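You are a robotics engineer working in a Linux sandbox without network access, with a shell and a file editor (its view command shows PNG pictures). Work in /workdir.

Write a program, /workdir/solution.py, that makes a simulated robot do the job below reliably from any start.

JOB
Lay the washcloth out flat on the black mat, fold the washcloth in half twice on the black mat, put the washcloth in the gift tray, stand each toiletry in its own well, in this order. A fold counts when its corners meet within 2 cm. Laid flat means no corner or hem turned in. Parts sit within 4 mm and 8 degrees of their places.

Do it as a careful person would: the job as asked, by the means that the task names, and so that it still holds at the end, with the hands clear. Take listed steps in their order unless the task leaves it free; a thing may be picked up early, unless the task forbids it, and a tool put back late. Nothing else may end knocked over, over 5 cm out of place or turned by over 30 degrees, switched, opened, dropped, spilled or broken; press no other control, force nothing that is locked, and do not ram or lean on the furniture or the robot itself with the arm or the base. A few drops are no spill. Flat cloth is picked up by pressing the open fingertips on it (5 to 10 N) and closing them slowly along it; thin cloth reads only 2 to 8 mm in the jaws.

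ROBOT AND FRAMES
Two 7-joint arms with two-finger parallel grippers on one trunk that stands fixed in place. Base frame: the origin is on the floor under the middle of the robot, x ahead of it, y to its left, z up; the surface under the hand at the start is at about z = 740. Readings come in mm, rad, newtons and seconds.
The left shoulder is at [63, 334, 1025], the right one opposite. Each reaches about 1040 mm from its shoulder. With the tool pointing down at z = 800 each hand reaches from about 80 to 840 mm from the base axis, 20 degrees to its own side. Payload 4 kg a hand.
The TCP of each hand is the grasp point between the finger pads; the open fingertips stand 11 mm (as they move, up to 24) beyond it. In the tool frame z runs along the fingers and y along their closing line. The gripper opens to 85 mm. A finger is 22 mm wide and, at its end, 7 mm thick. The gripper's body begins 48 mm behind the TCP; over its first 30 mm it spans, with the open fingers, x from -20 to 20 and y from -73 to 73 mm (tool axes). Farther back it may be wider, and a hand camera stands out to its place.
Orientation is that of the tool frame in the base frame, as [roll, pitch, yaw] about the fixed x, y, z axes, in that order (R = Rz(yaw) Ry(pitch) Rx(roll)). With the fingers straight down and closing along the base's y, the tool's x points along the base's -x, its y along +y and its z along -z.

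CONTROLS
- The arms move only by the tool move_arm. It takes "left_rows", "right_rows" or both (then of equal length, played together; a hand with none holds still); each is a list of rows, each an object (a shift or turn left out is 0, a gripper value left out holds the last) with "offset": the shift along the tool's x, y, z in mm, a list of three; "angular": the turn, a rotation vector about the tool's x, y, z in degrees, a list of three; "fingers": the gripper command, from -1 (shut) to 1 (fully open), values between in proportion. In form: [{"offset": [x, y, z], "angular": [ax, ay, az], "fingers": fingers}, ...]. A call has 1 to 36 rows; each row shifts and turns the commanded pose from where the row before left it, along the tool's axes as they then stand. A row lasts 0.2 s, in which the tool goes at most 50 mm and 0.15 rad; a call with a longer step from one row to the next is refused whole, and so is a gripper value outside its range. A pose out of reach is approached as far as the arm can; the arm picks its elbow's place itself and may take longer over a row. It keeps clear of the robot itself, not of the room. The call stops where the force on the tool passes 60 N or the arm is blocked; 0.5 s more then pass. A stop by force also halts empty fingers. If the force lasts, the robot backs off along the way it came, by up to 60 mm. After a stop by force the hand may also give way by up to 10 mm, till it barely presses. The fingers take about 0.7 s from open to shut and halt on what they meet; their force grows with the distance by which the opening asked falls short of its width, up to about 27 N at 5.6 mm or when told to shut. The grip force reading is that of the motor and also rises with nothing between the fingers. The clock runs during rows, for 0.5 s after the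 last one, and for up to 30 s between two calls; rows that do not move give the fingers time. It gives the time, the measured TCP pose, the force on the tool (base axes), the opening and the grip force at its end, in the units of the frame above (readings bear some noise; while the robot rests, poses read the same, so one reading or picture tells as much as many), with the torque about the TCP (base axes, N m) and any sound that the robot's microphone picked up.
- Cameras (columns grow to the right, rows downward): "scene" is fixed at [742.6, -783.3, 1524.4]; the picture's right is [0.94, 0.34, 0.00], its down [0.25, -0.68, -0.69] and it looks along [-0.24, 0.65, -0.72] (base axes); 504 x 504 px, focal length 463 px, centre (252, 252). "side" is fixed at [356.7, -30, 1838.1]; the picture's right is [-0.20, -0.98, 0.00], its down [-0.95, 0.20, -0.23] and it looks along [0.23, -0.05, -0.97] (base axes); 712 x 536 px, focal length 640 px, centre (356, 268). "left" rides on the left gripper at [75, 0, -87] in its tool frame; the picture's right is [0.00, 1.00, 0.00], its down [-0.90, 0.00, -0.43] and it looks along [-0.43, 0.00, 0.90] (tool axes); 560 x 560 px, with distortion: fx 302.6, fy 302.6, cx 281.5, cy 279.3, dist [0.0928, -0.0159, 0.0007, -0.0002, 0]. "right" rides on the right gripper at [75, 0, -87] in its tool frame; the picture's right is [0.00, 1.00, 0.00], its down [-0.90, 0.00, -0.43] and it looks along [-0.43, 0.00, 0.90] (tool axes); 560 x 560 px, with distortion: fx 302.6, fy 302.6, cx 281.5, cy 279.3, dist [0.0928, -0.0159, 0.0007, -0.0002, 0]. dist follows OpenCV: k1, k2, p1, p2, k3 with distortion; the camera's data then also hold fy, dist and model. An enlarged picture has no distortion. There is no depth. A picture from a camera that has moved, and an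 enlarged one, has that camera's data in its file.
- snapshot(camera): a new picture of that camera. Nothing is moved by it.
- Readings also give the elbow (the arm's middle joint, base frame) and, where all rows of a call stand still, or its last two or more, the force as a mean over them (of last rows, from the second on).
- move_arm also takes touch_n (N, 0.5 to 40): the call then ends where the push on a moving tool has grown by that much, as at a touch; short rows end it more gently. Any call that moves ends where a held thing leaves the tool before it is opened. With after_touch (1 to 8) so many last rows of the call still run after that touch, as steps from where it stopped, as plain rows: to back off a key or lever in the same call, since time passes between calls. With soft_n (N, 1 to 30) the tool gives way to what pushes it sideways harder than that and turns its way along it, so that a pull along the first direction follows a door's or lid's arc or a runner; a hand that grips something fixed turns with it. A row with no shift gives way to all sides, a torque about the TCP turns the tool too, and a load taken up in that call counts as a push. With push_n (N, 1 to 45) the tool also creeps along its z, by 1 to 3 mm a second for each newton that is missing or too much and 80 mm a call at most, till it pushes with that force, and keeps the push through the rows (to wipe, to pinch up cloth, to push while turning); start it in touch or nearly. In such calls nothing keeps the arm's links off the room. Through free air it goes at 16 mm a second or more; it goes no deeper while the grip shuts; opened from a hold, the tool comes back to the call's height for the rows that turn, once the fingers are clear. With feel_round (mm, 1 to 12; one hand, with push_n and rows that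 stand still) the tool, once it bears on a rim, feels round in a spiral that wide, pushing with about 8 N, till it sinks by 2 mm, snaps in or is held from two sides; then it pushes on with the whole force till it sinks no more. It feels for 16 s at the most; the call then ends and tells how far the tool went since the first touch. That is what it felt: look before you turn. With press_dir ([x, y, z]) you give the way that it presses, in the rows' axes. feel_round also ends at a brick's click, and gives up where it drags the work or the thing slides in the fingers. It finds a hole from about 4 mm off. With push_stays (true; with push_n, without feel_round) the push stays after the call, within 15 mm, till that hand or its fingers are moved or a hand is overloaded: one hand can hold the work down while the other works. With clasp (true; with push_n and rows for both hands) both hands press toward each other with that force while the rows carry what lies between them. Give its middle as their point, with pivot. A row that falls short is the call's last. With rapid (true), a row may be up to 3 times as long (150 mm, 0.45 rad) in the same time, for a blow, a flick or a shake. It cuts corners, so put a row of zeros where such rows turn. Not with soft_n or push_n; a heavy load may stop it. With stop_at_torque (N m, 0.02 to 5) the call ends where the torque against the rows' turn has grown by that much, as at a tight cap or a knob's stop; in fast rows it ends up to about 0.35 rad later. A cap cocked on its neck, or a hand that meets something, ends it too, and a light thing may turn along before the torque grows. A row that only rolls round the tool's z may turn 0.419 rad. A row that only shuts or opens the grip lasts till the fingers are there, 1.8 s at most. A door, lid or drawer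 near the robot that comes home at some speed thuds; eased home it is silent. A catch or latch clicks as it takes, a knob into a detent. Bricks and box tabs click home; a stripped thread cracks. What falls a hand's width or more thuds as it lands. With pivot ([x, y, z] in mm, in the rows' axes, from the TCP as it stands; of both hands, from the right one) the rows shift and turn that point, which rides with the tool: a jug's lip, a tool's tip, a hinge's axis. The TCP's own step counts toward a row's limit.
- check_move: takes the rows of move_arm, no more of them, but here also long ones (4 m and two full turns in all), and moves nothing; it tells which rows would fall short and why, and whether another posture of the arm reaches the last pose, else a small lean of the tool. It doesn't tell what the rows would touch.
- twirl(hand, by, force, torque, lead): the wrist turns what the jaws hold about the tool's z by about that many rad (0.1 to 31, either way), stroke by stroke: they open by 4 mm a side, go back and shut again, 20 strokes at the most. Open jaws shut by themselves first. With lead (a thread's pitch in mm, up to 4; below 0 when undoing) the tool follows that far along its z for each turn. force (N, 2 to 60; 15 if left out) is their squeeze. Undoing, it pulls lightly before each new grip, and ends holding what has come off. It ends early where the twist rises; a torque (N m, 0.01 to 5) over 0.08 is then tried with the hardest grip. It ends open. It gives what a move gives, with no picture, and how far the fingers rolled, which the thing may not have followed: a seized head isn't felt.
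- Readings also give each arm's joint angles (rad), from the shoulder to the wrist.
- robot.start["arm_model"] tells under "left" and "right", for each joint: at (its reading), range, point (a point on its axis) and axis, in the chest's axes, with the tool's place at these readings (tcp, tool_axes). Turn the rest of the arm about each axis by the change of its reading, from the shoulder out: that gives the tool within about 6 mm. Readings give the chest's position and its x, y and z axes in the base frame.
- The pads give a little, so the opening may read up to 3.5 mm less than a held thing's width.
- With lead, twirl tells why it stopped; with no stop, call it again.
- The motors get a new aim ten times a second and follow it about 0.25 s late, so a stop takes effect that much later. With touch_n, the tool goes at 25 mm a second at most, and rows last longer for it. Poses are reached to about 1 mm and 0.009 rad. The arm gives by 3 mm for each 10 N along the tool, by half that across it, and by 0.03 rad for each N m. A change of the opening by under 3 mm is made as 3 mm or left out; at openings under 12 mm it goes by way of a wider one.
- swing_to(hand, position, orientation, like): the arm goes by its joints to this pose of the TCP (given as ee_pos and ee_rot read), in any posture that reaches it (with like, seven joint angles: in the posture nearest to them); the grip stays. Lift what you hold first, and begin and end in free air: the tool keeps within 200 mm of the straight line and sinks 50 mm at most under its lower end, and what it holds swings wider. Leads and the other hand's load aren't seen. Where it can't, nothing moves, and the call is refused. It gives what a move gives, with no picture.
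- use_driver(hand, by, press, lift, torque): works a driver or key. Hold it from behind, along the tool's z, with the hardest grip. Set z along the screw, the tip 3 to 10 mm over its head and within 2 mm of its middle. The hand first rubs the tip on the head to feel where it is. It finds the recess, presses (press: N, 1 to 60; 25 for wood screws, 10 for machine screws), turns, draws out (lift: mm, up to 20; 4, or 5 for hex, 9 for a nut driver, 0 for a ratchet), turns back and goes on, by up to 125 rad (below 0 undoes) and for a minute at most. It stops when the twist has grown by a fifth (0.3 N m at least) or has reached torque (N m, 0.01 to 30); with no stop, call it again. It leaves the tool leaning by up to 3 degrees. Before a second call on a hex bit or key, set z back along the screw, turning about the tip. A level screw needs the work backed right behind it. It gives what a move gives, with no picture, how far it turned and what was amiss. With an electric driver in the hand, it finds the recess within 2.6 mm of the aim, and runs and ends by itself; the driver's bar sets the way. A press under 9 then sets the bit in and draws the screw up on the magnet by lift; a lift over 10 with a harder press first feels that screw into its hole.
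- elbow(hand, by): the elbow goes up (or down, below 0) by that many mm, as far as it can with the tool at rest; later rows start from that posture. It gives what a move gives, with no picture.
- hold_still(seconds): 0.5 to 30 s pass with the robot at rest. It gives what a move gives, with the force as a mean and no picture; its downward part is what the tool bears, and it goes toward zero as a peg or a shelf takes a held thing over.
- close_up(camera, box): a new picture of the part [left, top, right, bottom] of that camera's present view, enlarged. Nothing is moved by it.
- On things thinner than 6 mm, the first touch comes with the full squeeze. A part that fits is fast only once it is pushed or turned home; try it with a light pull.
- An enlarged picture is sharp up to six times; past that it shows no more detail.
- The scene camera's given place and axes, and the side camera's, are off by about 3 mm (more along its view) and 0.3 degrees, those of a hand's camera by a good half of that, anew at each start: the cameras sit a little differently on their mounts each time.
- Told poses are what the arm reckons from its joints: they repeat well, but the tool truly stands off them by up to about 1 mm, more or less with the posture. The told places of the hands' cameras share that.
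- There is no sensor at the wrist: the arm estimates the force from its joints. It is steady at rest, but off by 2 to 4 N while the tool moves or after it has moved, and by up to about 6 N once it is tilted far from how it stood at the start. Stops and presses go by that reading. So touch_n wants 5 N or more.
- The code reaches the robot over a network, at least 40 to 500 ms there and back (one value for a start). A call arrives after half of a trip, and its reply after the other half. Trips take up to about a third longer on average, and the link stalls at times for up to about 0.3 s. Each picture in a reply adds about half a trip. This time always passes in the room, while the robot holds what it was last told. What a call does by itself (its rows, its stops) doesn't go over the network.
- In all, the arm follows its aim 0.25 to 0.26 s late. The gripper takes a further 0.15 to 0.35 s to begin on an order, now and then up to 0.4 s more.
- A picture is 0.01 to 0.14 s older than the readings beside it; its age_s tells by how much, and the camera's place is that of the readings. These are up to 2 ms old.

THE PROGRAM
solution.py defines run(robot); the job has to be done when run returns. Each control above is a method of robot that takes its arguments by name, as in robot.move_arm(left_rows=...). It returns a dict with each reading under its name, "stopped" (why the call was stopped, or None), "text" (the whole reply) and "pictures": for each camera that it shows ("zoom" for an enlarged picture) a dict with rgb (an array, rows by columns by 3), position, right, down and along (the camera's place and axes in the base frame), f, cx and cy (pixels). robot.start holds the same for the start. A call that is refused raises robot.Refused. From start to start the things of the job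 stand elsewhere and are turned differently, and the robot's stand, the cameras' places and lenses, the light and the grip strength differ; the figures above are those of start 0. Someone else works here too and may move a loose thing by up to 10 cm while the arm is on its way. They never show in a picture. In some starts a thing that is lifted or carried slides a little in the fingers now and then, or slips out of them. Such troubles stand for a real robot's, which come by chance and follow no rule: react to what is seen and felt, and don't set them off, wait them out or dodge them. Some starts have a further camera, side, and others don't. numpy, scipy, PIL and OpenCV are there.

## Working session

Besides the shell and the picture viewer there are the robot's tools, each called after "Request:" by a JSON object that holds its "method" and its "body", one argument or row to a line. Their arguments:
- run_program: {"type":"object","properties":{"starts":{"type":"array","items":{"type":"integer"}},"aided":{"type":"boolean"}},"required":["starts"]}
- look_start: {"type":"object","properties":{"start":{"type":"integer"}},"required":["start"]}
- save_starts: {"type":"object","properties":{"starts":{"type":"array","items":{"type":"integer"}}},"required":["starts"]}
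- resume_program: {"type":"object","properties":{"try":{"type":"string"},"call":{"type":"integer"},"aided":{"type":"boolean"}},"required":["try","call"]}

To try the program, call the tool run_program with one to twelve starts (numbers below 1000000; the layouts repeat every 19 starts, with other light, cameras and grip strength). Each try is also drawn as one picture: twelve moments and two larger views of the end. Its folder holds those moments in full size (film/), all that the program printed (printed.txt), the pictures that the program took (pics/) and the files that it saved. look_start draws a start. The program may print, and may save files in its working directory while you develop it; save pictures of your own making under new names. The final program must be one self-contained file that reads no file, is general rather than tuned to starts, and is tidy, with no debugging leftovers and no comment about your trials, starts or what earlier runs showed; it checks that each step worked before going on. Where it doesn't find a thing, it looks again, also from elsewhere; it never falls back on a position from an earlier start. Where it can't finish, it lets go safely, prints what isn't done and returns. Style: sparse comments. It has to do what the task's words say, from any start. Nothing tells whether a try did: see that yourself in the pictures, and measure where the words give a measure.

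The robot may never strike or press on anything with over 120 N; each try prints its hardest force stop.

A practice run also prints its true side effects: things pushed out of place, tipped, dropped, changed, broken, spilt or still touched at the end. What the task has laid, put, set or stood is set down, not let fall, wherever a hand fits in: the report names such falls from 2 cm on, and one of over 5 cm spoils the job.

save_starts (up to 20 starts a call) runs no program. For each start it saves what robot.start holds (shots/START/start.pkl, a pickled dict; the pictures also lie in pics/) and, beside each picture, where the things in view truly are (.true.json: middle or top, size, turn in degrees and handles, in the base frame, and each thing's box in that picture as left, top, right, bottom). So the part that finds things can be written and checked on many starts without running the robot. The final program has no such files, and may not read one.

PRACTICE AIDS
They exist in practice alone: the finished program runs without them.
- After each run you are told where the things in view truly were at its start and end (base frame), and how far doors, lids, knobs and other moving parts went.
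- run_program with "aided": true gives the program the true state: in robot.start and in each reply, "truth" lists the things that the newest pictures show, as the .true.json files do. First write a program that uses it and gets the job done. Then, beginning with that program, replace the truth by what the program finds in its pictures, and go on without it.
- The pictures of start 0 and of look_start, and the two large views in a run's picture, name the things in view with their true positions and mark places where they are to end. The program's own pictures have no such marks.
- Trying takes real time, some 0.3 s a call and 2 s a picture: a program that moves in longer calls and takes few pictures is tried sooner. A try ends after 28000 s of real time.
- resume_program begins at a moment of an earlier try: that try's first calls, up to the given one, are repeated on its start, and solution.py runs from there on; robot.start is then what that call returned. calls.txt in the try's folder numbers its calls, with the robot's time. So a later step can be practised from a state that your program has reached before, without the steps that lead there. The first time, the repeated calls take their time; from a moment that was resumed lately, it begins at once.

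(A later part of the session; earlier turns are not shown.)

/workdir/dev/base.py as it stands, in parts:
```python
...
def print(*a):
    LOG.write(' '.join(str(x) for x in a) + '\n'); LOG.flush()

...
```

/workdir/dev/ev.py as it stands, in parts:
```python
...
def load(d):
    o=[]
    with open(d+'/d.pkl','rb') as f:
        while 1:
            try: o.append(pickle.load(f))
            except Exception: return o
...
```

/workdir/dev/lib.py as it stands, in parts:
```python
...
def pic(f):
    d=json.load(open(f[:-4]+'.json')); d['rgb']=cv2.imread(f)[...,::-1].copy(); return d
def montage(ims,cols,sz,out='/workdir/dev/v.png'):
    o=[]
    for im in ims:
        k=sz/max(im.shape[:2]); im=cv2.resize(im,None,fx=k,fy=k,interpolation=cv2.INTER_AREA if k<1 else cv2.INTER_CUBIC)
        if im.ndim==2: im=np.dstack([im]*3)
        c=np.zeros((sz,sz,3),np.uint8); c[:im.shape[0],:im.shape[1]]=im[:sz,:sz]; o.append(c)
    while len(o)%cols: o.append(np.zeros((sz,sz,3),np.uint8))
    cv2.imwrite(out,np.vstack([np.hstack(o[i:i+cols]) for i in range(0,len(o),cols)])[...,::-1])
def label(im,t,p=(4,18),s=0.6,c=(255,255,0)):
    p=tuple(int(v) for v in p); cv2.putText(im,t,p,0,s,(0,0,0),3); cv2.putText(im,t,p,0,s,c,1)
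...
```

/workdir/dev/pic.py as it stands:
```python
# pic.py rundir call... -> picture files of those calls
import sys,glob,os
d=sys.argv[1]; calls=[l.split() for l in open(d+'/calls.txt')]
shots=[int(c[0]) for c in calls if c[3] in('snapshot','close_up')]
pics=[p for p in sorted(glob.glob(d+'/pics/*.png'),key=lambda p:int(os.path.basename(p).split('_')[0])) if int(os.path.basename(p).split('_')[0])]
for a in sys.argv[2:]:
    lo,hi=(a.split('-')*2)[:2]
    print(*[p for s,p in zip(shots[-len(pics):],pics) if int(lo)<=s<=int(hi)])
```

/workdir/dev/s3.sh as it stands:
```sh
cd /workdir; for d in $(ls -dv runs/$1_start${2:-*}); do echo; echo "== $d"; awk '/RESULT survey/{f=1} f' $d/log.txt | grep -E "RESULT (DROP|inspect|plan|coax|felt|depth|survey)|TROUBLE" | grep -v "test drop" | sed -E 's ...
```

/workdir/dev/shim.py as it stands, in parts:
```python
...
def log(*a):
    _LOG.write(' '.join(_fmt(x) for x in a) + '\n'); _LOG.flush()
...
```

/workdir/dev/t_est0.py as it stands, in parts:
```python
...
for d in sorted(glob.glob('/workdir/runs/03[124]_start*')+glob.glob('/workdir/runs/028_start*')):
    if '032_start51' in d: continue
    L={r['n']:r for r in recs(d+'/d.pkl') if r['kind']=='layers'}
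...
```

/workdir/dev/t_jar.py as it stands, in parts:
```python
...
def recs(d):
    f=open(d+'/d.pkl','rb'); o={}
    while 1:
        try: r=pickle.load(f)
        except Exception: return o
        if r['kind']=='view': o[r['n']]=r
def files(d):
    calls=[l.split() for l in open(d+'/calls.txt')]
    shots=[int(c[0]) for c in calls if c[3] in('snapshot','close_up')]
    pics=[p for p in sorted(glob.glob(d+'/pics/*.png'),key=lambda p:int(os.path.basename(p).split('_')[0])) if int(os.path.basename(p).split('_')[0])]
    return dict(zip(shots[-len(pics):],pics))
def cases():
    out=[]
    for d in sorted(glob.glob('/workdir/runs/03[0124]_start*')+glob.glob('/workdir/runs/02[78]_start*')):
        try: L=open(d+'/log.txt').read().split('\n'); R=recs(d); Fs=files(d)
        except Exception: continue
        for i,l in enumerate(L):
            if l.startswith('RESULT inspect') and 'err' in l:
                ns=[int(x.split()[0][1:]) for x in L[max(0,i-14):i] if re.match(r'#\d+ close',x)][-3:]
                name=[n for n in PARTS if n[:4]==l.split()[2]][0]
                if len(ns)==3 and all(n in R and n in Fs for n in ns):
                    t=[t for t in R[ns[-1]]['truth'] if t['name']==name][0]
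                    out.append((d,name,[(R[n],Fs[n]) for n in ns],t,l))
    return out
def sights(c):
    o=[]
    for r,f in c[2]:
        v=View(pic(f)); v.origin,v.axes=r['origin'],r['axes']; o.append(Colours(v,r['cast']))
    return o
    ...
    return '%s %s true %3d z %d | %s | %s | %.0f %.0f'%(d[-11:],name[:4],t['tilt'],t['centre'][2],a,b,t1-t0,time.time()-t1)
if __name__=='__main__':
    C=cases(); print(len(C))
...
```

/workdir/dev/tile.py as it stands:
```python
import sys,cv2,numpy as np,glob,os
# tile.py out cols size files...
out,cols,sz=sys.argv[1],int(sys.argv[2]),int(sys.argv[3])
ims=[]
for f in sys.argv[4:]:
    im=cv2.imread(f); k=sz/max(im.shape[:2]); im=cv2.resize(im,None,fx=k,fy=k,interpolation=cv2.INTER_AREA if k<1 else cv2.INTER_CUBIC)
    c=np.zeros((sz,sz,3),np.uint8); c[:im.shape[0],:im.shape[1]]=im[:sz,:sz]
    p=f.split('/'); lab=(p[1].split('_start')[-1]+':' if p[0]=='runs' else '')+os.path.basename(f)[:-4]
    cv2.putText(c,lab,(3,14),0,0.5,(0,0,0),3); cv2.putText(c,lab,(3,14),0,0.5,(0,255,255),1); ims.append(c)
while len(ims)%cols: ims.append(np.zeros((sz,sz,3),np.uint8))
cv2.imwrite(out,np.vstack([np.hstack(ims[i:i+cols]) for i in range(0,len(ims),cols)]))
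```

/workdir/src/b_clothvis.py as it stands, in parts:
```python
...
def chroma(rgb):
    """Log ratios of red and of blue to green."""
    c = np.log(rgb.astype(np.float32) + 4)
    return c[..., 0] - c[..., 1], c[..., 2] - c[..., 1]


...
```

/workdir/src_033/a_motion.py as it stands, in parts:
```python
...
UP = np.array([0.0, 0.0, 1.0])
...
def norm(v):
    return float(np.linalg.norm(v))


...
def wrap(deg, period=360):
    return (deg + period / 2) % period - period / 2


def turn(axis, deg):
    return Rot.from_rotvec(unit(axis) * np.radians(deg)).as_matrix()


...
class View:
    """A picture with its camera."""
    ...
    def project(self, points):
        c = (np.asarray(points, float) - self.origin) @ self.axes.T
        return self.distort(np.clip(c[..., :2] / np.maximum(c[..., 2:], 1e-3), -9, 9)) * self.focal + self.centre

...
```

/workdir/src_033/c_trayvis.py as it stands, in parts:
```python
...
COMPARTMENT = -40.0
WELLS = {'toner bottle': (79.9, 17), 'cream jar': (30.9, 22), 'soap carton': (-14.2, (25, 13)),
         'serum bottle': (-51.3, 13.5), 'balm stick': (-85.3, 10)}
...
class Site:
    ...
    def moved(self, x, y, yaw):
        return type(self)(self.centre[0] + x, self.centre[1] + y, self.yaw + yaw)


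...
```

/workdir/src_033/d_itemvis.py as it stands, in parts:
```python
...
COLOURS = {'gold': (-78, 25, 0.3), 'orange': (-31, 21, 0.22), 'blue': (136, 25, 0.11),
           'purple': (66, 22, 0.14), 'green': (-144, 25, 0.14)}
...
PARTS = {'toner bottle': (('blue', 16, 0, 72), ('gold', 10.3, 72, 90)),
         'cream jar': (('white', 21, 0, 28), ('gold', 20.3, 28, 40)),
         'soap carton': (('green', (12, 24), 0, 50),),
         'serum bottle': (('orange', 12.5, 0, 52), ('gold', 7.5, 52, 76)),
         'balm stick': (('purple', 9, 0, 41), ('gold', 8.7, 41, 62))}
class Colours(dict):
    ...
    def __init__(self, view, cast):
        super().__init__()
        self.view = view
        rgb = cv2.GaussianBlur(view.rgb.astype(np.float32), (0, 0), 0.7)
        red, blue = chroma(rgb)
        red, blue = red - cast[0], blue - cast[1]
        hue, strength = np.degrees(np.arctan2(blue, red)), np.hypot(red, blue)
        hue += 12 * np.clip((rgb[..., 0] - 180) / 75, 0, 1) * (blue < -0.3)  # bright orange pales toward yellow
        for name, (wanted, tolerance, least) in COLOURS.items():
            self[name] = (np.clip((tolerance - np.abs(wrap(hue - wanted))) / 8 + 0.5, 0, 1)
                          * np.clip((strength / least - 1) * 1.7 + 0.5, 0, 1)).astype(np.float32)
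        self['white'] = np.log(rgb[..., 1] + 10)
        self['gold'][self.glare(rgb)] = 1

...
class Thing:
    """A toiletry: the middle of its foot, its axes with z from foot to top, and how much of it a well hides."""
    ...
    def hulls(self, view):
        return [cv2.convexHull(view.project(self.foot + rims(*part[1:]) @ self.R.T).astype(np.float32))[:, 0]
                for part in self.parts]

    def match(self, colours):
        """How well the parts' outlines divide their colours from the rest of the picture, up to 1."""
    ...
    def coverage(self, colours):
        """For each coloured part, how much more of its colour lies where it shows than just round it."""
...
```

```bash
cd /workdir; sh dev/s3.sh 035 '*' 1900
```

```text
== runs/035_start75
sv2|DROPPED toner ([246,-94,785],0)|sv2|in-crea|in-soap|DROPPED serum ([69,-179,753],90)|sv2|in-balm|I tone [771,-182,785] t0 t0|in-tone|I seru [594,-268,752] t89 t90|plan 151 72|I seru [595,-267,778] t0 t0|in-seru|

== runs/035_start76
sv2|DROPPED toner ([67,-132,785],0)|sv2|DROPPED cream ([122,-50,796],0)|sv2|I crea [647,-289,794] t0 t0|plan 1703 66|I crea [504,-475,760] t0 t0|in-crea|DROPPED soap ([285,-215,752],90)|sv2|DROPPED serum ([155,-223,778],0)|sv2|in-balm|I tone [590,-371,785] t0 t0|in-tone|I soap [810,-454,752] t90 t90|plan 64 30|I soap [573,-417,752] t90 t90|plan 154 72|I soap [573,-417,765] t0 t0|in-soap|I seru [680,-462,778] t0 t0|in-seru|

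== runs/035_start77
sv2|DROPPED toner ([56,-156,756],90)|sv2|DROPPED cream ([-90,-187,760],0)|sv2|in-soap|DROPPED serum ([-105,-295,753],90)|sv2|in-balm|I tone [631,-295,756] t89 t90|plan 44 43|I tone [627,-317,756] t89 t90|plan 76 76|I tone [556,-374,785] t0 t0|in-tone|I crea [486,-326,760] t0 t0|in-crea|I seru [471,-434,752] t89 t90|plan 117 44|I seru [473,-435,752] t89 t87|plan 149 75|I seru [557,-375,778] t0 t0|in-seru|

== runs/035_start78
sv2|in-tone|DROPPED cream ([92,-14,791],49)|sv2|I crea [519,-104,790] t49 t49|plan 102 64|I crea [546,-267,760] t0 t0|in-crea|DROPPED soap ([226,-74,752],90)|sv3|DROPPED serum ([40,-265,753],90)|sv2|DROPPED balm ([49,-163,749],90)|sv2|I soap [653,-164,752] t89 t90|plan 54 15|I soap [617,-268,752] t90 t90|plan 65 67|I soap [546,-267,765] t0 t0|in-soap|I seru [467,-355,752] t89 t90|plan 83 44|I seru [460,-358,752] t89 t86|plan 88 74|I seru [545,-267,778] t0 t0|in-seru|I balm [476,-253,749] t89 t90|plan 8 41|I balm [540,-270,749] t89 t90|plan 81 78|I balm [540,-270,771] t0 t0|in-balm|

== runs/035_start79
sv2|DROPPED toner ([170,-38,785],0)|sv2|DROPPED cream ([87,-15,791],45)|sv2|I crea [513,-101,789] t45 t45|plan 82 60|I crea [336,-264,760] t0 t0|in-crea|DROPPED soap ([214,-200,752],90)|sv2|in-seru|DROPPED balm ([83,-129,767],132)|sv2|I tone [595,-125,785] t0 t0|in-tone|I soap [641,-287,752] t90 t90|plan 73 66|I soap [616,-266,765] t0 t0|in-soap|I balm [510,-217,765] t132 t132|plan 4 39|I balm [544,-265,749] t89 t90|plan 85 78|I balm [545,-264,771] t0 t0|in-balm|

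== runs/035_start81
sv2|in-tone|in-crea|in-soap|DROPPED serum ([16,-122,775],43)|sv2|DROPPED balm ([90,-180,749],90)|sv2|I seru [493,-312,773] t43 t43|plan 162 63|I seru [457,-369,778] t0 t0|in-seru|felt [-1,1,-0]|I balm [567,-369,749] t89 t90|plan 58 65|I balm [568,-369,771] t0 t0|in-balm|

== runs/035_start83
sv2|in-tone|in-crea|DROPPED soap ([214,-169,752],90)|sv2|DROPPED serum ([94,-100,788],90)|sv2|I seru [520,-190,787] t89 t90|plan 72 62|I seru [407,-268,778] t0 t0|in-seru|in-balm|I soap [641,-258,752] t89 t90|plan 45 33|I soap [617,-267,752] t90 t90|plan 121 69|I soap [547,-267,765] t0 t0|in-soap|

== runs/035_start84
sv2|DROPPED toner ([11,-221,756],90)|sv2|DROPPED cream ([93,6,796],0)|sv2|I crea [518,-84,794] t0 t0|plan 1186 65|I crea [686,-324,760] t0 t0|in-crea|in-soap|DROPPED serum ([58,-118,778],31)|sv2|DROPPED balm ([-83,-131,749],90)|sv2|I tone [437,-311,756] t89 t90|plan 69 66|I tone [544,-268,785] t0 t0|in-tone|I seru [484,-207,778] t31 t32|TROUBLE there is no room to stand the serum up|sv2|I balm [343,-221,749] t89 t90|plan 3 10|I balm [545,-267,749] t89 t90|plan 54 78|I balm [545,-267,771] t0 t0|in-balm|I seru [483,-207,778] t31 t31|TROUBLE there is no room to stand the serum up|sv2|I seru [483,-207,778] t31 t31|TROUBLE there is no room to stand the serum up|sv2|I seru [483,-207,778] t31 t31|TROUBLE there is no room to stand the serum up|sv2|I seru [484,-207,778] t31 t31|TROUBLE there is no room to stand the serum up|sv2|I seru [483,-207,778] t31 t31|TROUBLE there is no room to stand the serum up|sv2|I seru [483,-207,778] t31 t31|TROUBLE there is no room to stand the serum up|sv2|I seru [484,-207,778] t31 t31|TROUBLE there is no room to stand the serum up|

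== runs/035_start85
sv2|in-tone|in-crea|DROPPED soap ([60,-140,765],0)|sv2|DROPPED serum ([78,-87,788],90)|sv2|I seru [453,-276,787] t87 t90|plan 28 60|I seru [357,-368,778] t0 t0|!serum gone|sv2|in-balm|I soap [434,-329,765] t0 t0|in-soap|I seru [356,-369,778] t0 t0|in-seru|

== runs/035_start86
sv2|DROPPED toner ([218,-105,756],90)|sv2|in-crea|DROPPED soap ([41,-163,752],90)|sv2|in-seru|DROPPED balm ([177,-151,749],90)|sv2|I tone [639,-242,756] t89 t90|plan 11 13|I tone [684,-372,756] t89 t90|plan 38 58|I tone [403,-373,785] t0 t0|in-tone|I soap [465,-300,752] t90 t90|TROUBLE there is no room to stand the soap up|sv2|I balm [603,-288,749] t89 t90|plan 50 68|I balm [403,-370,771] t0 t0|in-balm|I soap [465,-300,752] t90 t90|plan 60 32|I soap [474,-315,752] t90 t90|plan 79 65|!soap is not held squarely|sv2|I soap [421,-318,752] t90 t90|plan 95 63|I soap [544,-317,765] t0 t0|in-soap|

== runs/035_start90
sv2|in-tone|in-crea|in-soap|in-seru|DROPPED balm ([76,-116,771],25)|sv2|I balm [702,-407,771] t24 t25|plan 15 22|coaxed|I balm [703,-421,771] t0 t0|in-balm|

== runs/035_start93
sv2|DROPPED toner ([181,-46,785],0)|sv2|in-crea|!soap gone|sv2|in-seru|DROPPED balm ([68,-99,785],89)|sv2|I balm [494,-239,783] t88 t89|plan 8 28|I balm [546,-317,749] t89 t90|plan 67 78|I balm [546,-315,771] t0 t0|!balm gone|sv2|I tone [607,-185,785] t0 t0|!toner slipped out of the fingers|sv2|!soap gone|sv2|I tone [608,-184,785] t0 t0|!toner slipped out of the fingers|sv2|I soap [310,-397,758] t45 err [-0,-4,-6] t0|TROUBLE there is no room to stand the soap up|sv2|I balm [546,-316,771] t0 t0|in-balm|I tone [604,-175,785] t0 t0|in-tone|!soap gone|sv2|!soap gone|sv2|!soap gone|sv2|!soap gone|
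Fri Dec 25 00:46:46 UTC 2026
```

```bash
cd /workdir; grep -n -i -B14 -A3 "TROUBLE.*soap" runs/035_start93/log.txt | cut -c1-230 | head -70
```

```text
264-#183 close
265-TRAY [425.9, -140.2] 0.29 118 1.00 0.99 0.11
266-#184 move_ t=382.5 r=1023 | R [517.5,-108.5,801.7] F[-0.9,0.4,2.7] w41.6 g43 | crea [517,-108,778,0] in[-0.5,0.5,23.7]
267-   >> stopped in row 3 (right hand): the force on the tool changed by as much as was asked
268-RESULT depth crea [0.1, 0.1, 0.2]
269-#185 move_ t=384.1 r=1025 | R [517.5,-108.5,801.7] F[-0.6,0.6,1.9] w55.6 g0
270-#186 move_ t=386.0 r=1028 | R [517.3,-109.2,929.9] F[-0.2,0.3,1.3] w55.6 g0
271-#187 snaps
272-TRAY [425.8, -140.1] 0.23 290 0.86 1.00 0.19
273-RESULT well crea [0.1, 0.5] 0.54 0.94
274-#188 move_ t=389.4 r=1033 | R [311.1,-393.4,910.3] F[-1.0,1.8,1.5] w64.4 g0
275-#189 close
276-SEARCH soap carton ([310.4, -392.7, 765.0], 1.00, 0.40, 0.34)
277-THING spot soap [310.4, -392.8, 765.0] tilt 0 q 0.40 0.34 err [-0.6, 0.2, 0.0] tilt 0
278:TROUBLE the soap carton is no longer where it was seen
279-#190 move_ t=391.7 r=1036 | R [311.2,-393.4,910.3] F[-1.4,1.3,1.3] w78.4 g0
280-#191 move_ t=392.8 r=1038 | R [311.2,-394.2,930.2] F[0.0,0.7,1.2] w78.4 g0
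281-#192 move_ t=395.4 r=1040 | R [410.9,-121.6,1102.6] F[-0.2,0.2,1.0] w85.2 g0
--
500-RESULT well seru [-0.9, -0.5] 0.50 0.64
501-RESULT well balm [-5.3, 2.6] 0.00 0.00
502-#327 move_ t=644.7 r=1402 | R [420.2,-434.0,1076.4] F[-0.3,-0.4,-0.7] w85.2 g0
503-#328 snaps
504-#329 move_ t=647.3 r=1405 | R [563.1,-433.8,1074.0] F[0.5,-1.1,1.3] w85.2 g0
505-#330 snaps
506-SEARCH toner bottle ([608.5, -185.4, 784.8], 1.00, 0.75, 0.82)
507-SEARCH soap carton ([309.5, -394.9, 762.2], 1.00, 0.85, 0.89)
508-SEARCH balm stick ([547.1, -317.0, 769.9], 1.00, 0.54, 0.68)
509-RESULT survey 2 ((tone, 0.00), (soap, 0.00), (balm, 0.00))
510-#331 move_ t=657.1 r=1419 | R [309.6,-395.3,910.4] F[-0.2,-0.8,1.5] w64.0 g0
511-#332 close
512-SEARCH soap carton ([310.4, -393.0, 765.0], 1.00, 0.40, 0.35)
513-THING spot soap [310.4, -393.0, 765.0] tilt 0 q 0.40 0.35 err [-0.6, -0.0, 0.0] tilt 0
514:TROUBLE the soap carton is no longer where it was seen
515-#333 move_ t=659.3 r=1423 | R [309.6,-395.2,910.5] F[-0.2,-0.8,1.5] w78.0 g0
516-#334 move_ t=660.5 r=1424 | R [309.5,-395.5,930.8] F[-0.2,-0.1,2.4] w78.0 g0
517-#335 move_ t=663.0 r=1426 | R [410.5,-122.0,1103.3] F[-1.1,0.3,0.7] w85.2 g0
--
585-SEARCH soap carton ([310.6, -394.9, 764.1], -1.00, 0.56, 0.55)
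586-SEARCH balm stick ([546.7, -317.0, 770.0], 1.00, 0.53, 0.69)
587-RESULT survey 2 ((tone, 0.00), (soap, 0.00), (balm, 0.00))
588-#373 move_ t=733.0 r=1521 | R [327.0,-382.1,966.3] F[-0.4,0.4,2.0] w85.2 g0
589-#374 close
590-#375 move_ t=735.2 r=1524 | R [378.9,-474.3,935.8] F[-0.4,-1.1,1.3] w85.2 g0
591-#376 close
592-#377 move_ t=737.5 r=1528 | R [337.4,-556.8,917.3] F[0.3,1.5,1.1] w85.2 g0
593-#378 close
594-SEARCH soap carton ([310.1, -393.5, 763.3], 1.00, 0.55, 0.51)
595-SEARCH soap carton ([310.5, -391.7, 763.2], 1.00, 0.43, 0.44)
596-LABEL (7.32, 180) (127, 149)
597-LABEL (1.45, 90) (36, 29)
598-RESULT inspect soap [310.2, -397.9, 758.7] tilt 45 q 0.00 0.00 err [-0.8, -4.9, -6.3] tilt 0
599:TROUBLE there is no room to stand the soap carton up
600-#379 move_ t=741.9 r=1535
601-#380 move_ t=743.0 r=1536 | R [337.1,-557.5,930.1] F[0.3,0.2,1.2] w85.2 g0
602-#381 move_ t=745.5 r=1539 | R [412.4,-249.3,1097.9] F[-0.1,0.2,1.1] w85.2 g0
--
686-#434 close | tone [517,-60,835,0] in[0.8,-0.2,22.5]
687-TRAY [425.6, -140.4] 0.13 50 0.81 1.00 0.05
688-#435 move_ t=840.9 r=1694 | R [517.8,-59.7,825.6] F[0.3,-0.5,2.2] w31.6 g44 | tone [518,-60,803,0] in[0.2,-0.2,22.6]
689-   >> stopped in row 3 (right hand): the force on the tool changed by as much as was asked
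690-RESULT depth tone [0.6, 0.1, 0.0]
691-#436 move_ t=842.3 r=1696 | R [517.9,-59.8,825.6] F[0.1,-0.1,1.8] w45.6 g0
692-#437 move_ t=843.9 r=1698 | R [516.9,-59.8,930.5] F[-0.8,0.6,1.6] w45.6 g0
693-#438 snaps
694-TRAY [425.7, -140.1] 0.11 177 0.99 1.00 0.11
695-RESULT well tone [0.2, 1.3] 0.50 0.46
696-#439 move_ t=848.0 r=1703 | R [310.5,-394.1,910.2] F[-1.8,1.9,1.7] w64.4 g0
697-#440 close
698-SEARCH soap carton ([310.6, -393.1, 765.0], 1.00, 0.45, 0.45)
```

```bash
cd /workdir; sed -n 698,712p runs/035_start93/log.txt | cut -c1-200; grep -n -B9 -E "TROUBLE.*(slipped|balm)" runs/035_start93/log.txt | cut -c1-220; grep -n -B7 -E "TROUBLE.*(serum)" runs/035_start85/log.txt | cut -c1-220; D=runs/035_start93; python3 dev/tile.py dev/v.png 3 400 $(python3 dev/pic.py $D 189 330 374-378 440)
```

```text
SEARCH soap carton ([310.6, -393.1, 765.0], 1.00, 0.45, 0.45)
THING spot soap [310.6, -393.1, 765.0] tilt 0 q 0.45 0.45 err [-0.4, -0.1, 0.0] tilt 0
TROUBLE the soap carton is no longer where it was seen
#441 move_ t=851.1 r=1707 | R [310.9,-395.0,910.2] F[-2.0,1.9,1.7] w78.4 g0
#442 move_ t=852.4 r=1708 | R [310.5,-394.3,930.6] F[-2.2,1.5,3.0] w78.4 g0
#443 move_ t=855.0 r=1710 | R [410.4,-122.3,1102.7] F[-1.1,0.6,0.0] w85.2 g0
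#444 snaps
TRAY [425.3, -139.4] 0.18 332 0.98 0.99 0.27
#445 move_ t=857.5 r=1714 | R [473.1,-62.7,978.8] F[0.8,1.7,0.1] w85.2 g0
#446 snaps
TRAY [425.0, -139.5] 0.15 268 0.98 1.00 0.12
#447 move_ t=859.9 r=1717 | R [563.2,-75.0,982.6] F[-1.5,-0.4,2.8] w85.2 g0
#448 snaps
TRAY [426.1, -139.4] 0.13 290 0.96 1.00 0.19
RESULT well tone [-0.2, 0.6] 0.36 0.48
429-#287 close
430-#288 move_ t=576.0 r=1307 | R [546.1,-185.5,917.0] F[-0.8,-0.3,1.1] w84.8 g0
431-#289 close
432-SEARCH balm stick ([546.8, -315.8, 768.9], 1.00, 0.70, 0.90)
433-RESULT inspect balm [546.8, -315.8, 771.0] tilt 0 q 0.00 0.00 err [-0.2, 0.2, 0.0] tilt 0
434-#290 move_ t=580.0 r=1313 | R [546.6,-315.9,910.4] F[0.0,1.7,1.3] w34.4 g0
435-#291 close
436-SEARCH balm stick ([546.8, -315.6, 771.0], 1.00, 0.41, 0.35)
437-THING spot balm [546.8, -315.6, 771.0] tilt 0 q 0.41 0.35 err [-0.2, 0.4, 0.0] tilt 0
438:TROUBLE the balm stick is no longer where it was seen
--
476-#313 close
477-THING spot tone [607.2, -185.8, 785.0] tilt 0 q 0.67 0.84 err [0.2, 0.2, 0.0] tilt 0
478-#314 move_ t=623.8 r=1374 | R [607.0,-186.1,806.9] F[-0.8,0.2,1.6] w48.4 g0
479-#315 close
480-THING spot tone [607.2, -185.5, 785.0] tilt 0 q 0.75 0.91 err [0.2, 0.5, 0.0] tilt 0
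481-#316 move_ t=626.6 r=1377 | R [607.4,-186.0,807.7] F[-0.7,0.2,1.6] w32.0 g43
482-#317 move_ t=627.9 r=1379 | R [606.9,-186.3,819.9] F[-0.3,-0.1,2.6] w32.0 g42 | tone [607,-186,797,0] in[0.0,0.3,22.9]
483-#318 move_ t=629.7 r=1382 | R [607.7,-186.3,881.6] F[-0.7,-0.4,0.2] w20.4 g0 | tone [609,-185,785,0]
484-   >> stopped in row 4 (right hand): the held thing left the tool
485:TROUBLE the toner bottle slipped out of the fingers
--
553-THING spot tone [608.6, -184.3, 785.0] tilt 0 q 0.57 0.57 err [-0.4, 0.7, 0.0] tilt 0
554-#355 move_ t=701.5 r=1477 | R [608.9,-184.0,808.3] F[-1.4,1.2,2.1] w48.0 g0
555-#356 close
556-THING spot tone [608.8, -184.5, 785.0] tilt 0 q 0.75 0.91 err [-0.2, 0.5, 0.0] tilt 0
557-#357 move_ t=703.9 r=1481 | R [609.0,-184.0,808.8] F[-1.5,1.2,2.4] w32.0 g43 | tone [609,-184,785,0] in[0.0,-0.1,23.8]
558-#358 move_ t=705.0 r=1483 | R [608.7,-184.4,819.9] F[0.6,2.5,0.7] w32.0 g43 | tone [608,-184,796,0] in[0.8,0.1,23.9]
559-#359 move_ t=706.7 r=1485 | R [609.4,-183.7,883.2] F[-1.3,0.6,1.2] w32.0 g43 | tone [609,-184,860,0] in[0.4,-0.5,23.2]
560-#360 move_ t=708.6 r=1488 | R [602.0,-173.1,882.9] F[-0.5,3.4,1.8] w0.0 g32 | tone [604,-176,785,0]
561-   >> stopped in row 5 (right hand): the held thing left the tool
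562:TROUBLE the toner bottle slipped out of the fingers
600-#420 close
601-SEARCH serum bottle ([357.1, -368.8, 777.5], 1.00, 0.64, 0.76)
602-RESULT inspect seru [357.1, -368.8, 778.0] tilt 0 q 0.00 0.00 err [0.1, 0.2, 0.0] tilt 0
603-#421 move_ t=734.1 r=1931 | R [357.5,-369.1,909.8] F[-1.2,0.6,-1.9] w41.2 g0
604-#422 close
605-SEARCH serum bottle ([357.1, -368.9, 778.0], 1.00, 0.32, 0.12)
606-THING spot seru [357.1, -368.8, 778.0] tilt 0 q 0.32 0.12 err [0.1, 0.2, 0.0] tilt 0
607:TROUBLE the serum bottle is no longer where it was seen
```

View /workdir/dev/v.png

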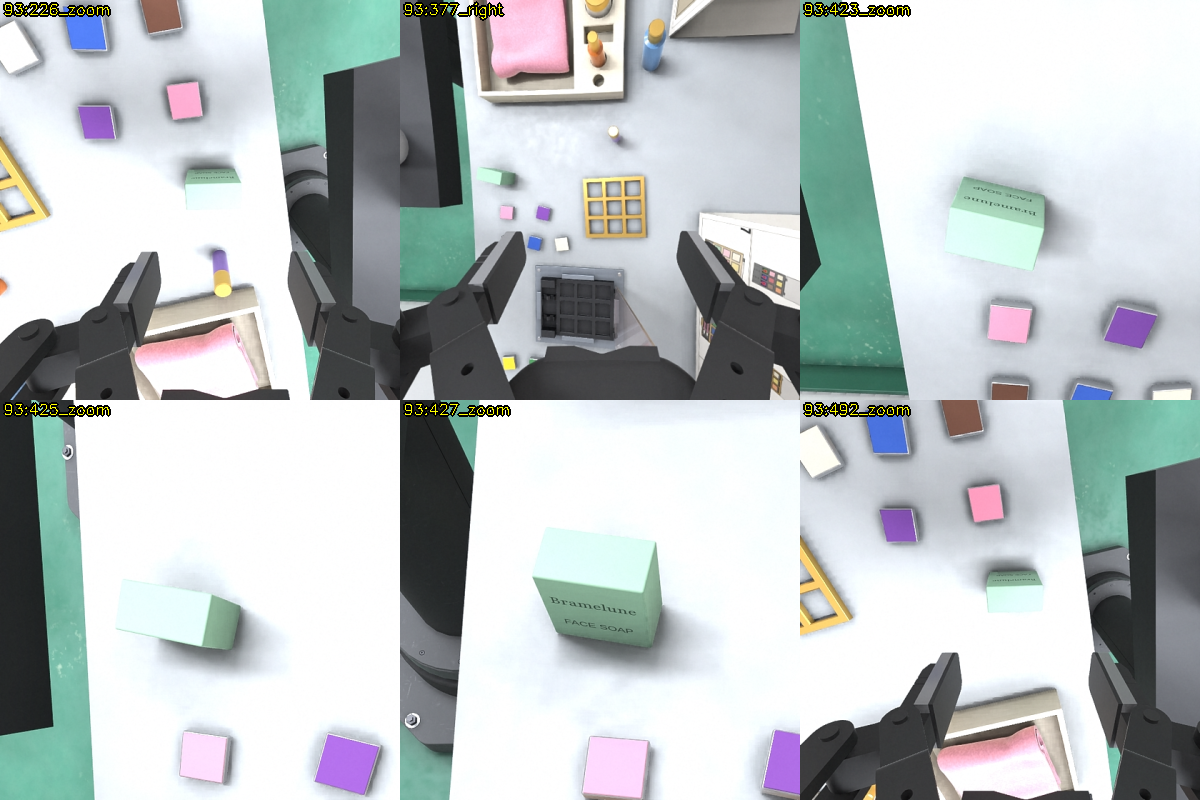

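```bash
cd /workdir; cat > dev/t_spot.py <<'E'
from t_jar import *
def spots():
    out=[]
    for d in sorted(glob.glob('/workdir/runs/03[01245]_start*')+glob.glob('/workdir/runs/02[678]_start*')+glob.glob('/workdir/runs/03[6-9]_start*')):
        if '032_start51' in d: continue
        try: L=open(d+'/log.txt').read().split('\n'); R=recs(d); Fs=files(d)
        except Exception: continue
        for i,l in enumerate(L):
            m=re.match(r'THING spot (\w+) (\[.*?\]) tilt (\d+) q (\S+) (\S+) err (\[.*?\]) tilt (\d+)',l)
            if m:
                ns=[int(x.split()[0][1:]) for x in L[max(0,i-4):i] if re.match(r'#\d+ close',x)][-1:]
                name=[n for n in PARTS if n[:4]==m[1]][0]
                if ns and all(n in R and n in Fs for n in ns):
                    t=[t for t in R[ns[-1]]['truth'] if t['name']==name][0]
                    out.append((d,name,[(R[n],Fs[n]) for n in ns],t,dict(mid=np.array(eval(m[2])),score=float(m[4]),q=float(m[5]),err=norm(eval(m[6])),first='SEARCH' in L[i-1],n=ns[0])))
    return out
if __name__=='__main__':
    C=spots(); print(len(C))
    pickle.dump(C,open('/workdir/dev/spots.pkl','wb'))
    for n in PARTS:
        for first in (1,0):
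            X=np.array([(c[4]['score'],c[4]['q']) for c in C if c[1]==n and c[4]['first']==first and c[3]['tilt']<3])
            print(n,first,len(X),np.round(np.percentile(X,[0,2,10,50],axis=0).T,2).tolist())
    W=sorted([c for c in C if c[3]['tilt']<3],key=lambda c:c[4]['q']-0.3*(c[1] in('soap carton','cream jar')))[:24]
    from lib import montage,label
    ims=[]
    for c in W:
        s=sights(c)[0]; v=s.view; u=v.project(c[4]['mid']); h=int(55*v.focal[0]/norm(c[4]['mid']-v.origin))
        im=cv2.resize(cv2.getRectSubPix(v.rgb,(2*h,2*h),tuple(u)),(200,200)); label(im,'%s #%d'%(c[0][-11:].replace('start',''),c[4]['n']),s=0.45); label(im,'%.2f %.2f e%.0f'%(c[4]['score'],c[4]['q'],c[4]['err']),(4,195),s=0.45); ims.append(im)
    montage(ims,6,200)
E
cd dev; python3 t_spot.py
```

```text
1641
toner bottle 1 88 [[0.47, 0.54, 0.59, 0.64], [0.65, 0.73, 0.78, 0.82]]
toner bottle 0 178 [[0.45, 0.59, 0.64, 0.73], [0.25, 0.67, 0.76, 0.88]]
cream jar 1 107 [[0.0, 0.37, 0.42, 0.49], [0.0, 0.82, 0.88, 0.93]]
cream jar 0 196 [[0.01, 0.02, 0.56, 0.57], [-0.08, 0.0, 0.97, 0.98]]
soap carton 1 95 [[0.4, 0.4, 0.63, 0.9], [0.34, 0.35, 0.72, 0.96]]
soap carton 0 180 [[0.75, 0.79, 0.92, 0.98], [0.82, 0.86, 0.97, 0.98]]
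serum bottle 1 109 [[0.32, 0.42, 0.5, 0.57], [0.12, 0.25, 0.57, 0.68]]
serum bottle 0 210 [[0.35, 0.36, 0.53, 0.67], [0.12, 0.13, 0.36, 0.72]]
balm stick 1 91 [[0.4, 0.42, 0.46, 0.55], [0.16, 0.35, 0.68, 0.78]]
balm stick 0 176 [[0.38, 0.66, 0.7, 0.73], [0.29, 0.82, 0.85, 0.88]]
```

View /workdir/dev/v.png

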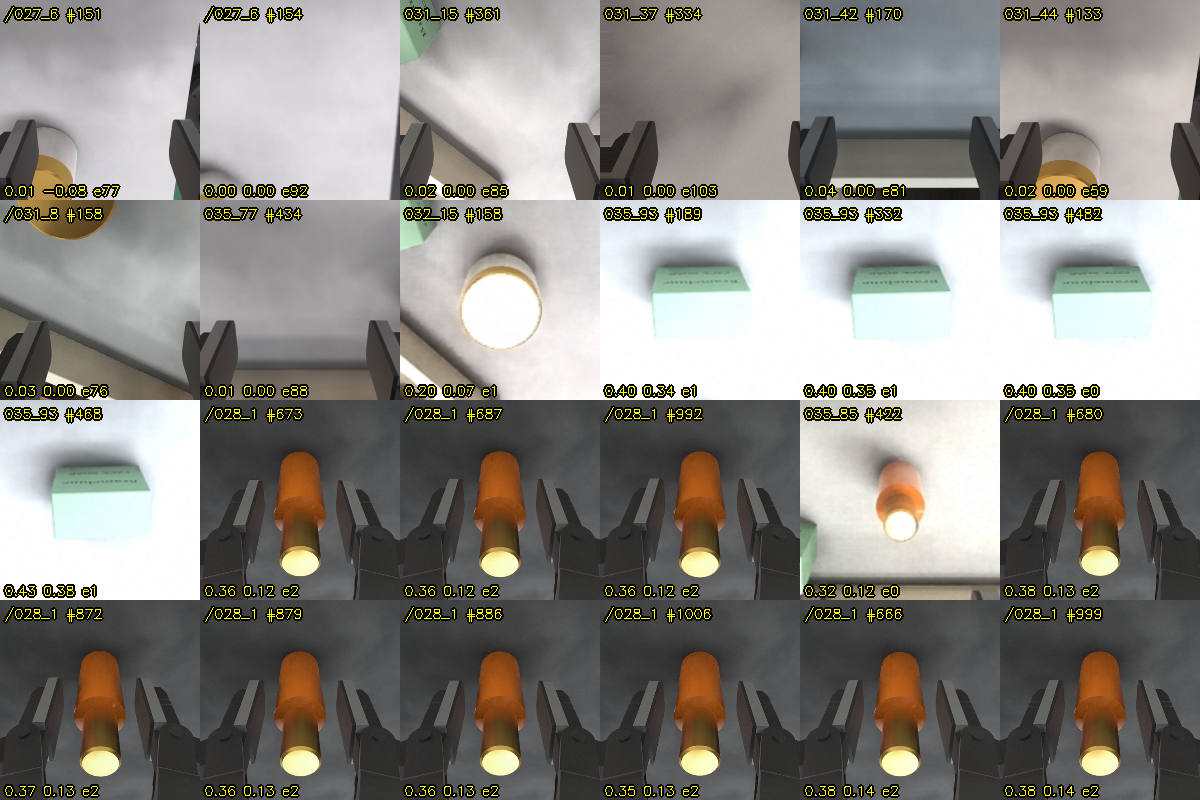

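```bash
cd /workdir/dev; cat > t_spot2.py <<'E'
from t_jar import *
C=pickle.load(open('/workdir/dev/spots.pkl','rb'))
def thing(c):
    t=Thing(c[1],np.zeros(3),turn(UP,c[3]['yaw'])); return t.moved(c[4]['mid']-t.middle)
def one(c):
    s=sights(c)[0]; v=s.view; t=thing(c); cast=c[2][0][0]['cast']
    rgb=cv2.GaussianBlur(v.rgb.astype(np.float32),(0,0),0.7)
    m=np.zeros(rgb.shape[:2],np.uint8); H=t.hulls(v)
    cv2.fillConvexPoly(m,np.int32(H[0]),1)
    if len(H)>1: cv2.fillConvexPoly(m,np.int32(H[1]),0)
    m=cv2.erode(m,None,iterations=2)>0
    px=rgb[m]; px=px[np.random.default_rng(0).permutation(len(px))[:150]]
    return c[1],np.c_[px,np.tile(cast,(len(px),1))]
if __name__=='__main__':
    C=[c for c in C if c[4]['first'] and c[3]['tilt']<3 and c[4]['err']<3 and c[1]!='cream jar']
    O=Pool(2).map(one,C)
    for n in PARTS:
        X=[o for k,o in O if k==n]
        if not X: continue
        X=np.vstack(X); r,b=chroma(X[:,:3]); r,b=r-X[:,3],b-X[:,4]
        w=COLOURS[PARTS[n][0][0]]; print(n,w)
        h=wrap(np.degrees(np.arctan2(b,r))-w[0]); st=np.hypot(r,b); mx=X[:,:3].max(1)
        for lo,hi in ((0,60),(60,120),(120,180),(180,210),(210,225),(225,235),(235,242),(242,248),(248,256)):
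            k=(mx>=lo)&(mx<hi)
            if k.sum()>5: print('  ',lo,hi,k.sum(),'hue',np.percentile(h[k],[2,10,50,90,98]).round().tolist(),'str',np.percentile(st[k],[2,10,50,90]).round(2).tolist())
E
python3 t_spot2.py
```

```text
toner bottle (136, 25, 0.11)
   60 120 1303 hue [-9.0, -6.0, -2.0, 2.0, 4.0] str [0.13, 0.17, 0.25, 0.35]
   120 180 8863 hue [-6.0, -4.0, 0.0, 4.0, 6.0] str [0.15, 0.18, 0.26, 0.38]
   180 210 1726 hue [-7.0, -4.0, 1.0, 6.0, 7.0] str [0.12, 0.16, 0.26, 0.39]
   210 225 484 hue [-8.0, -4.0, 2.0, 6.0, 8.0] str [0.11, 0.15, 0.27, 0.39]
   225 235 242 hue [-7.0, -2.0, 3.0, 7.0, 8.0] str [0.11, 0.17, 0.28, 0.39]
   235 242 156 hue [-5.0, -1.0, 3.0, 7.0, 13.0] str [0.08, 0.15, 0.27, 0.38]
   242 248 92 hue [-5.0, -1.0, 4.0, 8.0, 16.0] str [0.07, 0.12, 0.29, 0.4]
   248 256 184 hue [-3.0, 1.0, 11.0, 69.0, 163.0] str [0.03, 0.04, 0.21, 0.37]
soap carton (-144, 25, 0.14)
   0 60 15 hue [4.0, 7.0, 8.0, 9.0, 10.0] str [0.18, 0.19, 0.22, 0.25]
   60 120 2465 hue [0.0, 2.0, 5.0, 8.0, 10.0] str [0.2, 0.22, 0.27, 0.29]
   120 180 4094 hue [-1.0, 1.0, 3.0, 5.0, 8.0] str [0.22, 0.24, 0.27, 0.29]
   180 210 3898 hue [0.0, 1.0, 3.0, 4.0, 5.0] str [0.23, 0.24, 0.25, 0.27]
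   210 225 1548 hue [1.0, 1.0, 2.0, 4.0, 4.0] str [0.22, 0.23, 0.25, 0.27]
   225 235 537 hue [1.0, 1.0, 3.0, 4.0, 4.0] str [0.22, 0.23, 0.24, 0.26]
   235 242 234 hue [1.0, 1.0, 2.0, 3.0, 4.0] str [0.21, 0.23, 0.25, 0.26]
   242 248 237 hue [-0.0, 1.0, 2.0, 3.0, 4.0] str [0.16, 0.22, 0.24, 0.26]
   248 256 622 hue [-13.0, -11.0, -4.0, 14.0, 36.0] str [0.03, 0.04, 0.07, 0.15]
serum bottle (-31, 21, 0.22)
   60 120 2042 hue [-24.0, -23.0, -10.0, 4.0, 7.0] str [0.31, 0.38, 0.73, 1.12]
   120 180 10939 hue [-24.0, -19.0, -2.0, 4.0, 7.0] str [0.28, 0.33, 0.5, 0.94]
   180 210 2414 hue [-21.0, -20.0, -11.0, 2.0, 6.0] str [0.25, 0.32, 0.66, 0.92]
   210 225 542 hue [-22.0, -20.0, -12.0, -1.0, 6.0] str [0.24, 0.34, 0.67, 0.9]
   225 235 160 hue [-23.0, -20.0, -13.0, -1.0, 5.0] str [0.24, 0.3, 0.65, 0.87]
   235 242 97 hue [-23.0, -21.0, -11.0, -3.0, 0.0] str [0.22, 0.29, 0.56, 0.86]
   242 248 69 hue [-24.0, -22.0, -14.0, -4.0, -0.0] str [0.16, 0.28, 0.64, 0.86]
   248 256 87 hue [-43.0, -26.0, -19.0, -6.0, -3.0] str [0.05, 0.18, 0.54, 0.86]
balm stick (66, 22, 0.14)
   60 120 6037 hue [-12.0, -6.0, -3.0, -0.0, 2.0] str [0.17, 0.24, 0.33, 0.41]
   120 180 7068 hue [-7.0, -4.0, -2.0, 1.0, 2.0] str [0.19, 0.24, 0.32, 0.39]
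   180 210 370 hue [-87.0, -2.0, -1.0, 0.0, 1.0] str [0.19, 0.24, 0.32, 0.39]
   210 225 20 hue [-141.0, -141.0, -139.0, 1.0, 1.0] str [0.21, 0.22, 0.53, 0.58]
```

```bash
cd /workdir/dev; cat > t_spot3.py <<'E'
from t_jar import *
import inspect as I
from lib import montage,label
C=pickle.load(open('/workdir/dev/spots.pkl','rb'))
src=I.getsource(S.Colours)
def variant(*pairs):
    s=src
    for a,b in pairs: assert a in s; s=s.replace(a,b)
    g=dict(S.__dict__); exec(s,g); return g['Colours']
V=[S.Colours]+[variant(("red, blue = red - cast[0], blue - cast[1]","unclipped = np.clip((255 - rgb.min(2)) / %d, %f, 1) ** (rgb.max(2) > 247)\n        red, blue = red / unclipped - cast[0], blue / unclipped - cast[1]"%(a,b))) for a,b in ((50,0.35),)]+[variant(("red, blue = red - cast[0], blue - cast[1]","tint, gain = np.clip((255 - rgb.min(2)) / 40, 0, 1), 1 + %f * (rgb.max(2) > 247)\n        red, blue = gain * (red - tint * cast[0]), gain * (blue - tint * cast[1])"%k)) for k in (1,1.5)]
def thing(c):
    t=Thing(c[1],np.zeros(3),turn(UP,c[3]['yaw'])); return t.moved(c[4]['mid']-t.middle)
def one(c):
    r,f=c[2][0]; v=View(pic(f)); v.origin,v.axes=r['origin'],r['axes']; t=thing(c)
    if (v.rgb.max(2)>247).mean()<0.03: return None
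    o=[]; ims=[v.rgb]
    for K in V:
        s=K(v,r['cast']); clip=v.rgb.max(2)>247
        o.append((t.match(s),min(t.coverage(s)),sum(((s[k]>.5)&clip).mean() for k in ('blue','green','purple','orange'))*100))
        ims.append(np.uint8(255*np.dstack([np.maximum(s['orange'],s['purple']),s['green'],np.maximum(s['blue'],s['purple'])])))
    return c[0][-11:],c[1][:4],np.array(o),r['cast'],[cv2.resize(i,(200,200)) for i in ims]
if __name__=='__main__':
    C=[c for c in C if c[4]['first'] and c[3]['tilt']<3 and c[4]['err']<3]
    O=[o for o in Pool(2).map(one,C) if o]; print(len(O)); ims=[]
    for o in sorted(O,key=lambda o:-np.ptp(o[2][:,2]))[:3]+sorted(O,key=lambda o:-np.ptp(o[2][:,1]))[:8:3]: ims+=o[4]
    montage(ims,len(V)+1,200)
    for o in O:
        if np.ptp(o[2],axis=0)[:2].max()>0.04 or np.ptp(o[2][:,2])>0.5: print(o[0],o[1],o[2].round(2).tolist(),np.round(o[3],2).tolist())
E
python3 t_spot3.py
```

```text
186
035_start93 soap [[0.4, 0.34, 0.75], [0.48, 0.51, 0.89], [0.46, 0.46, 0.9], [0.48, 0.52, 1.01]] [-0.019999999552965164, 0.029999999329447746]
035_start93 balm [[0.41, 0.35, 0.05], [0.41, 0.38, 0.05], [0.46, 0.59, 0.05], [0.47, 0.63, 0.08]] [-0.029999999329447746, 0.029999999329447746]
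035_start93 soap [[0.4, 0.35, 0.03], [0.61, 0.63, 0.31], [0.52, 0.51, 0.21], [0.63, 0.67, 0.48]] [-0.029999999329447746, 0.029999999329447746]
035_start93 soap [[0.45, 0.45, 0.14], [0.74, 0.83, 0.71], [0.74, 0.86, 0.8], [0.83, 0.92, 0.88]] [-0.029999999329447746, 0.029999999329447746]
035_start93 soap [[0.52, 0.57, 0.27], [0.85, 0.94, 0.87], [0.87, 0.95, 0.87], [0.89, 0.95, 0.88]] [-0.029999999329447746, 0.029999999329447746]
035_start93 soap [[0.43, 0.38, 0.04], [0.63, 0.67, 0.35], [0.6, 0.68, 0.43], [0.71, 0.79, 0.74]] [-0.029999999329447746, 0.029999999329447746]
035_start93 soap [[0.4, 0.35, 0.01], [0.59, 0.61, 0.21], [0.54, 0.56, 0.26], [0.65, 0.71, 0.53]] [-0.029999999329447746, 0.029999999329447746]
```

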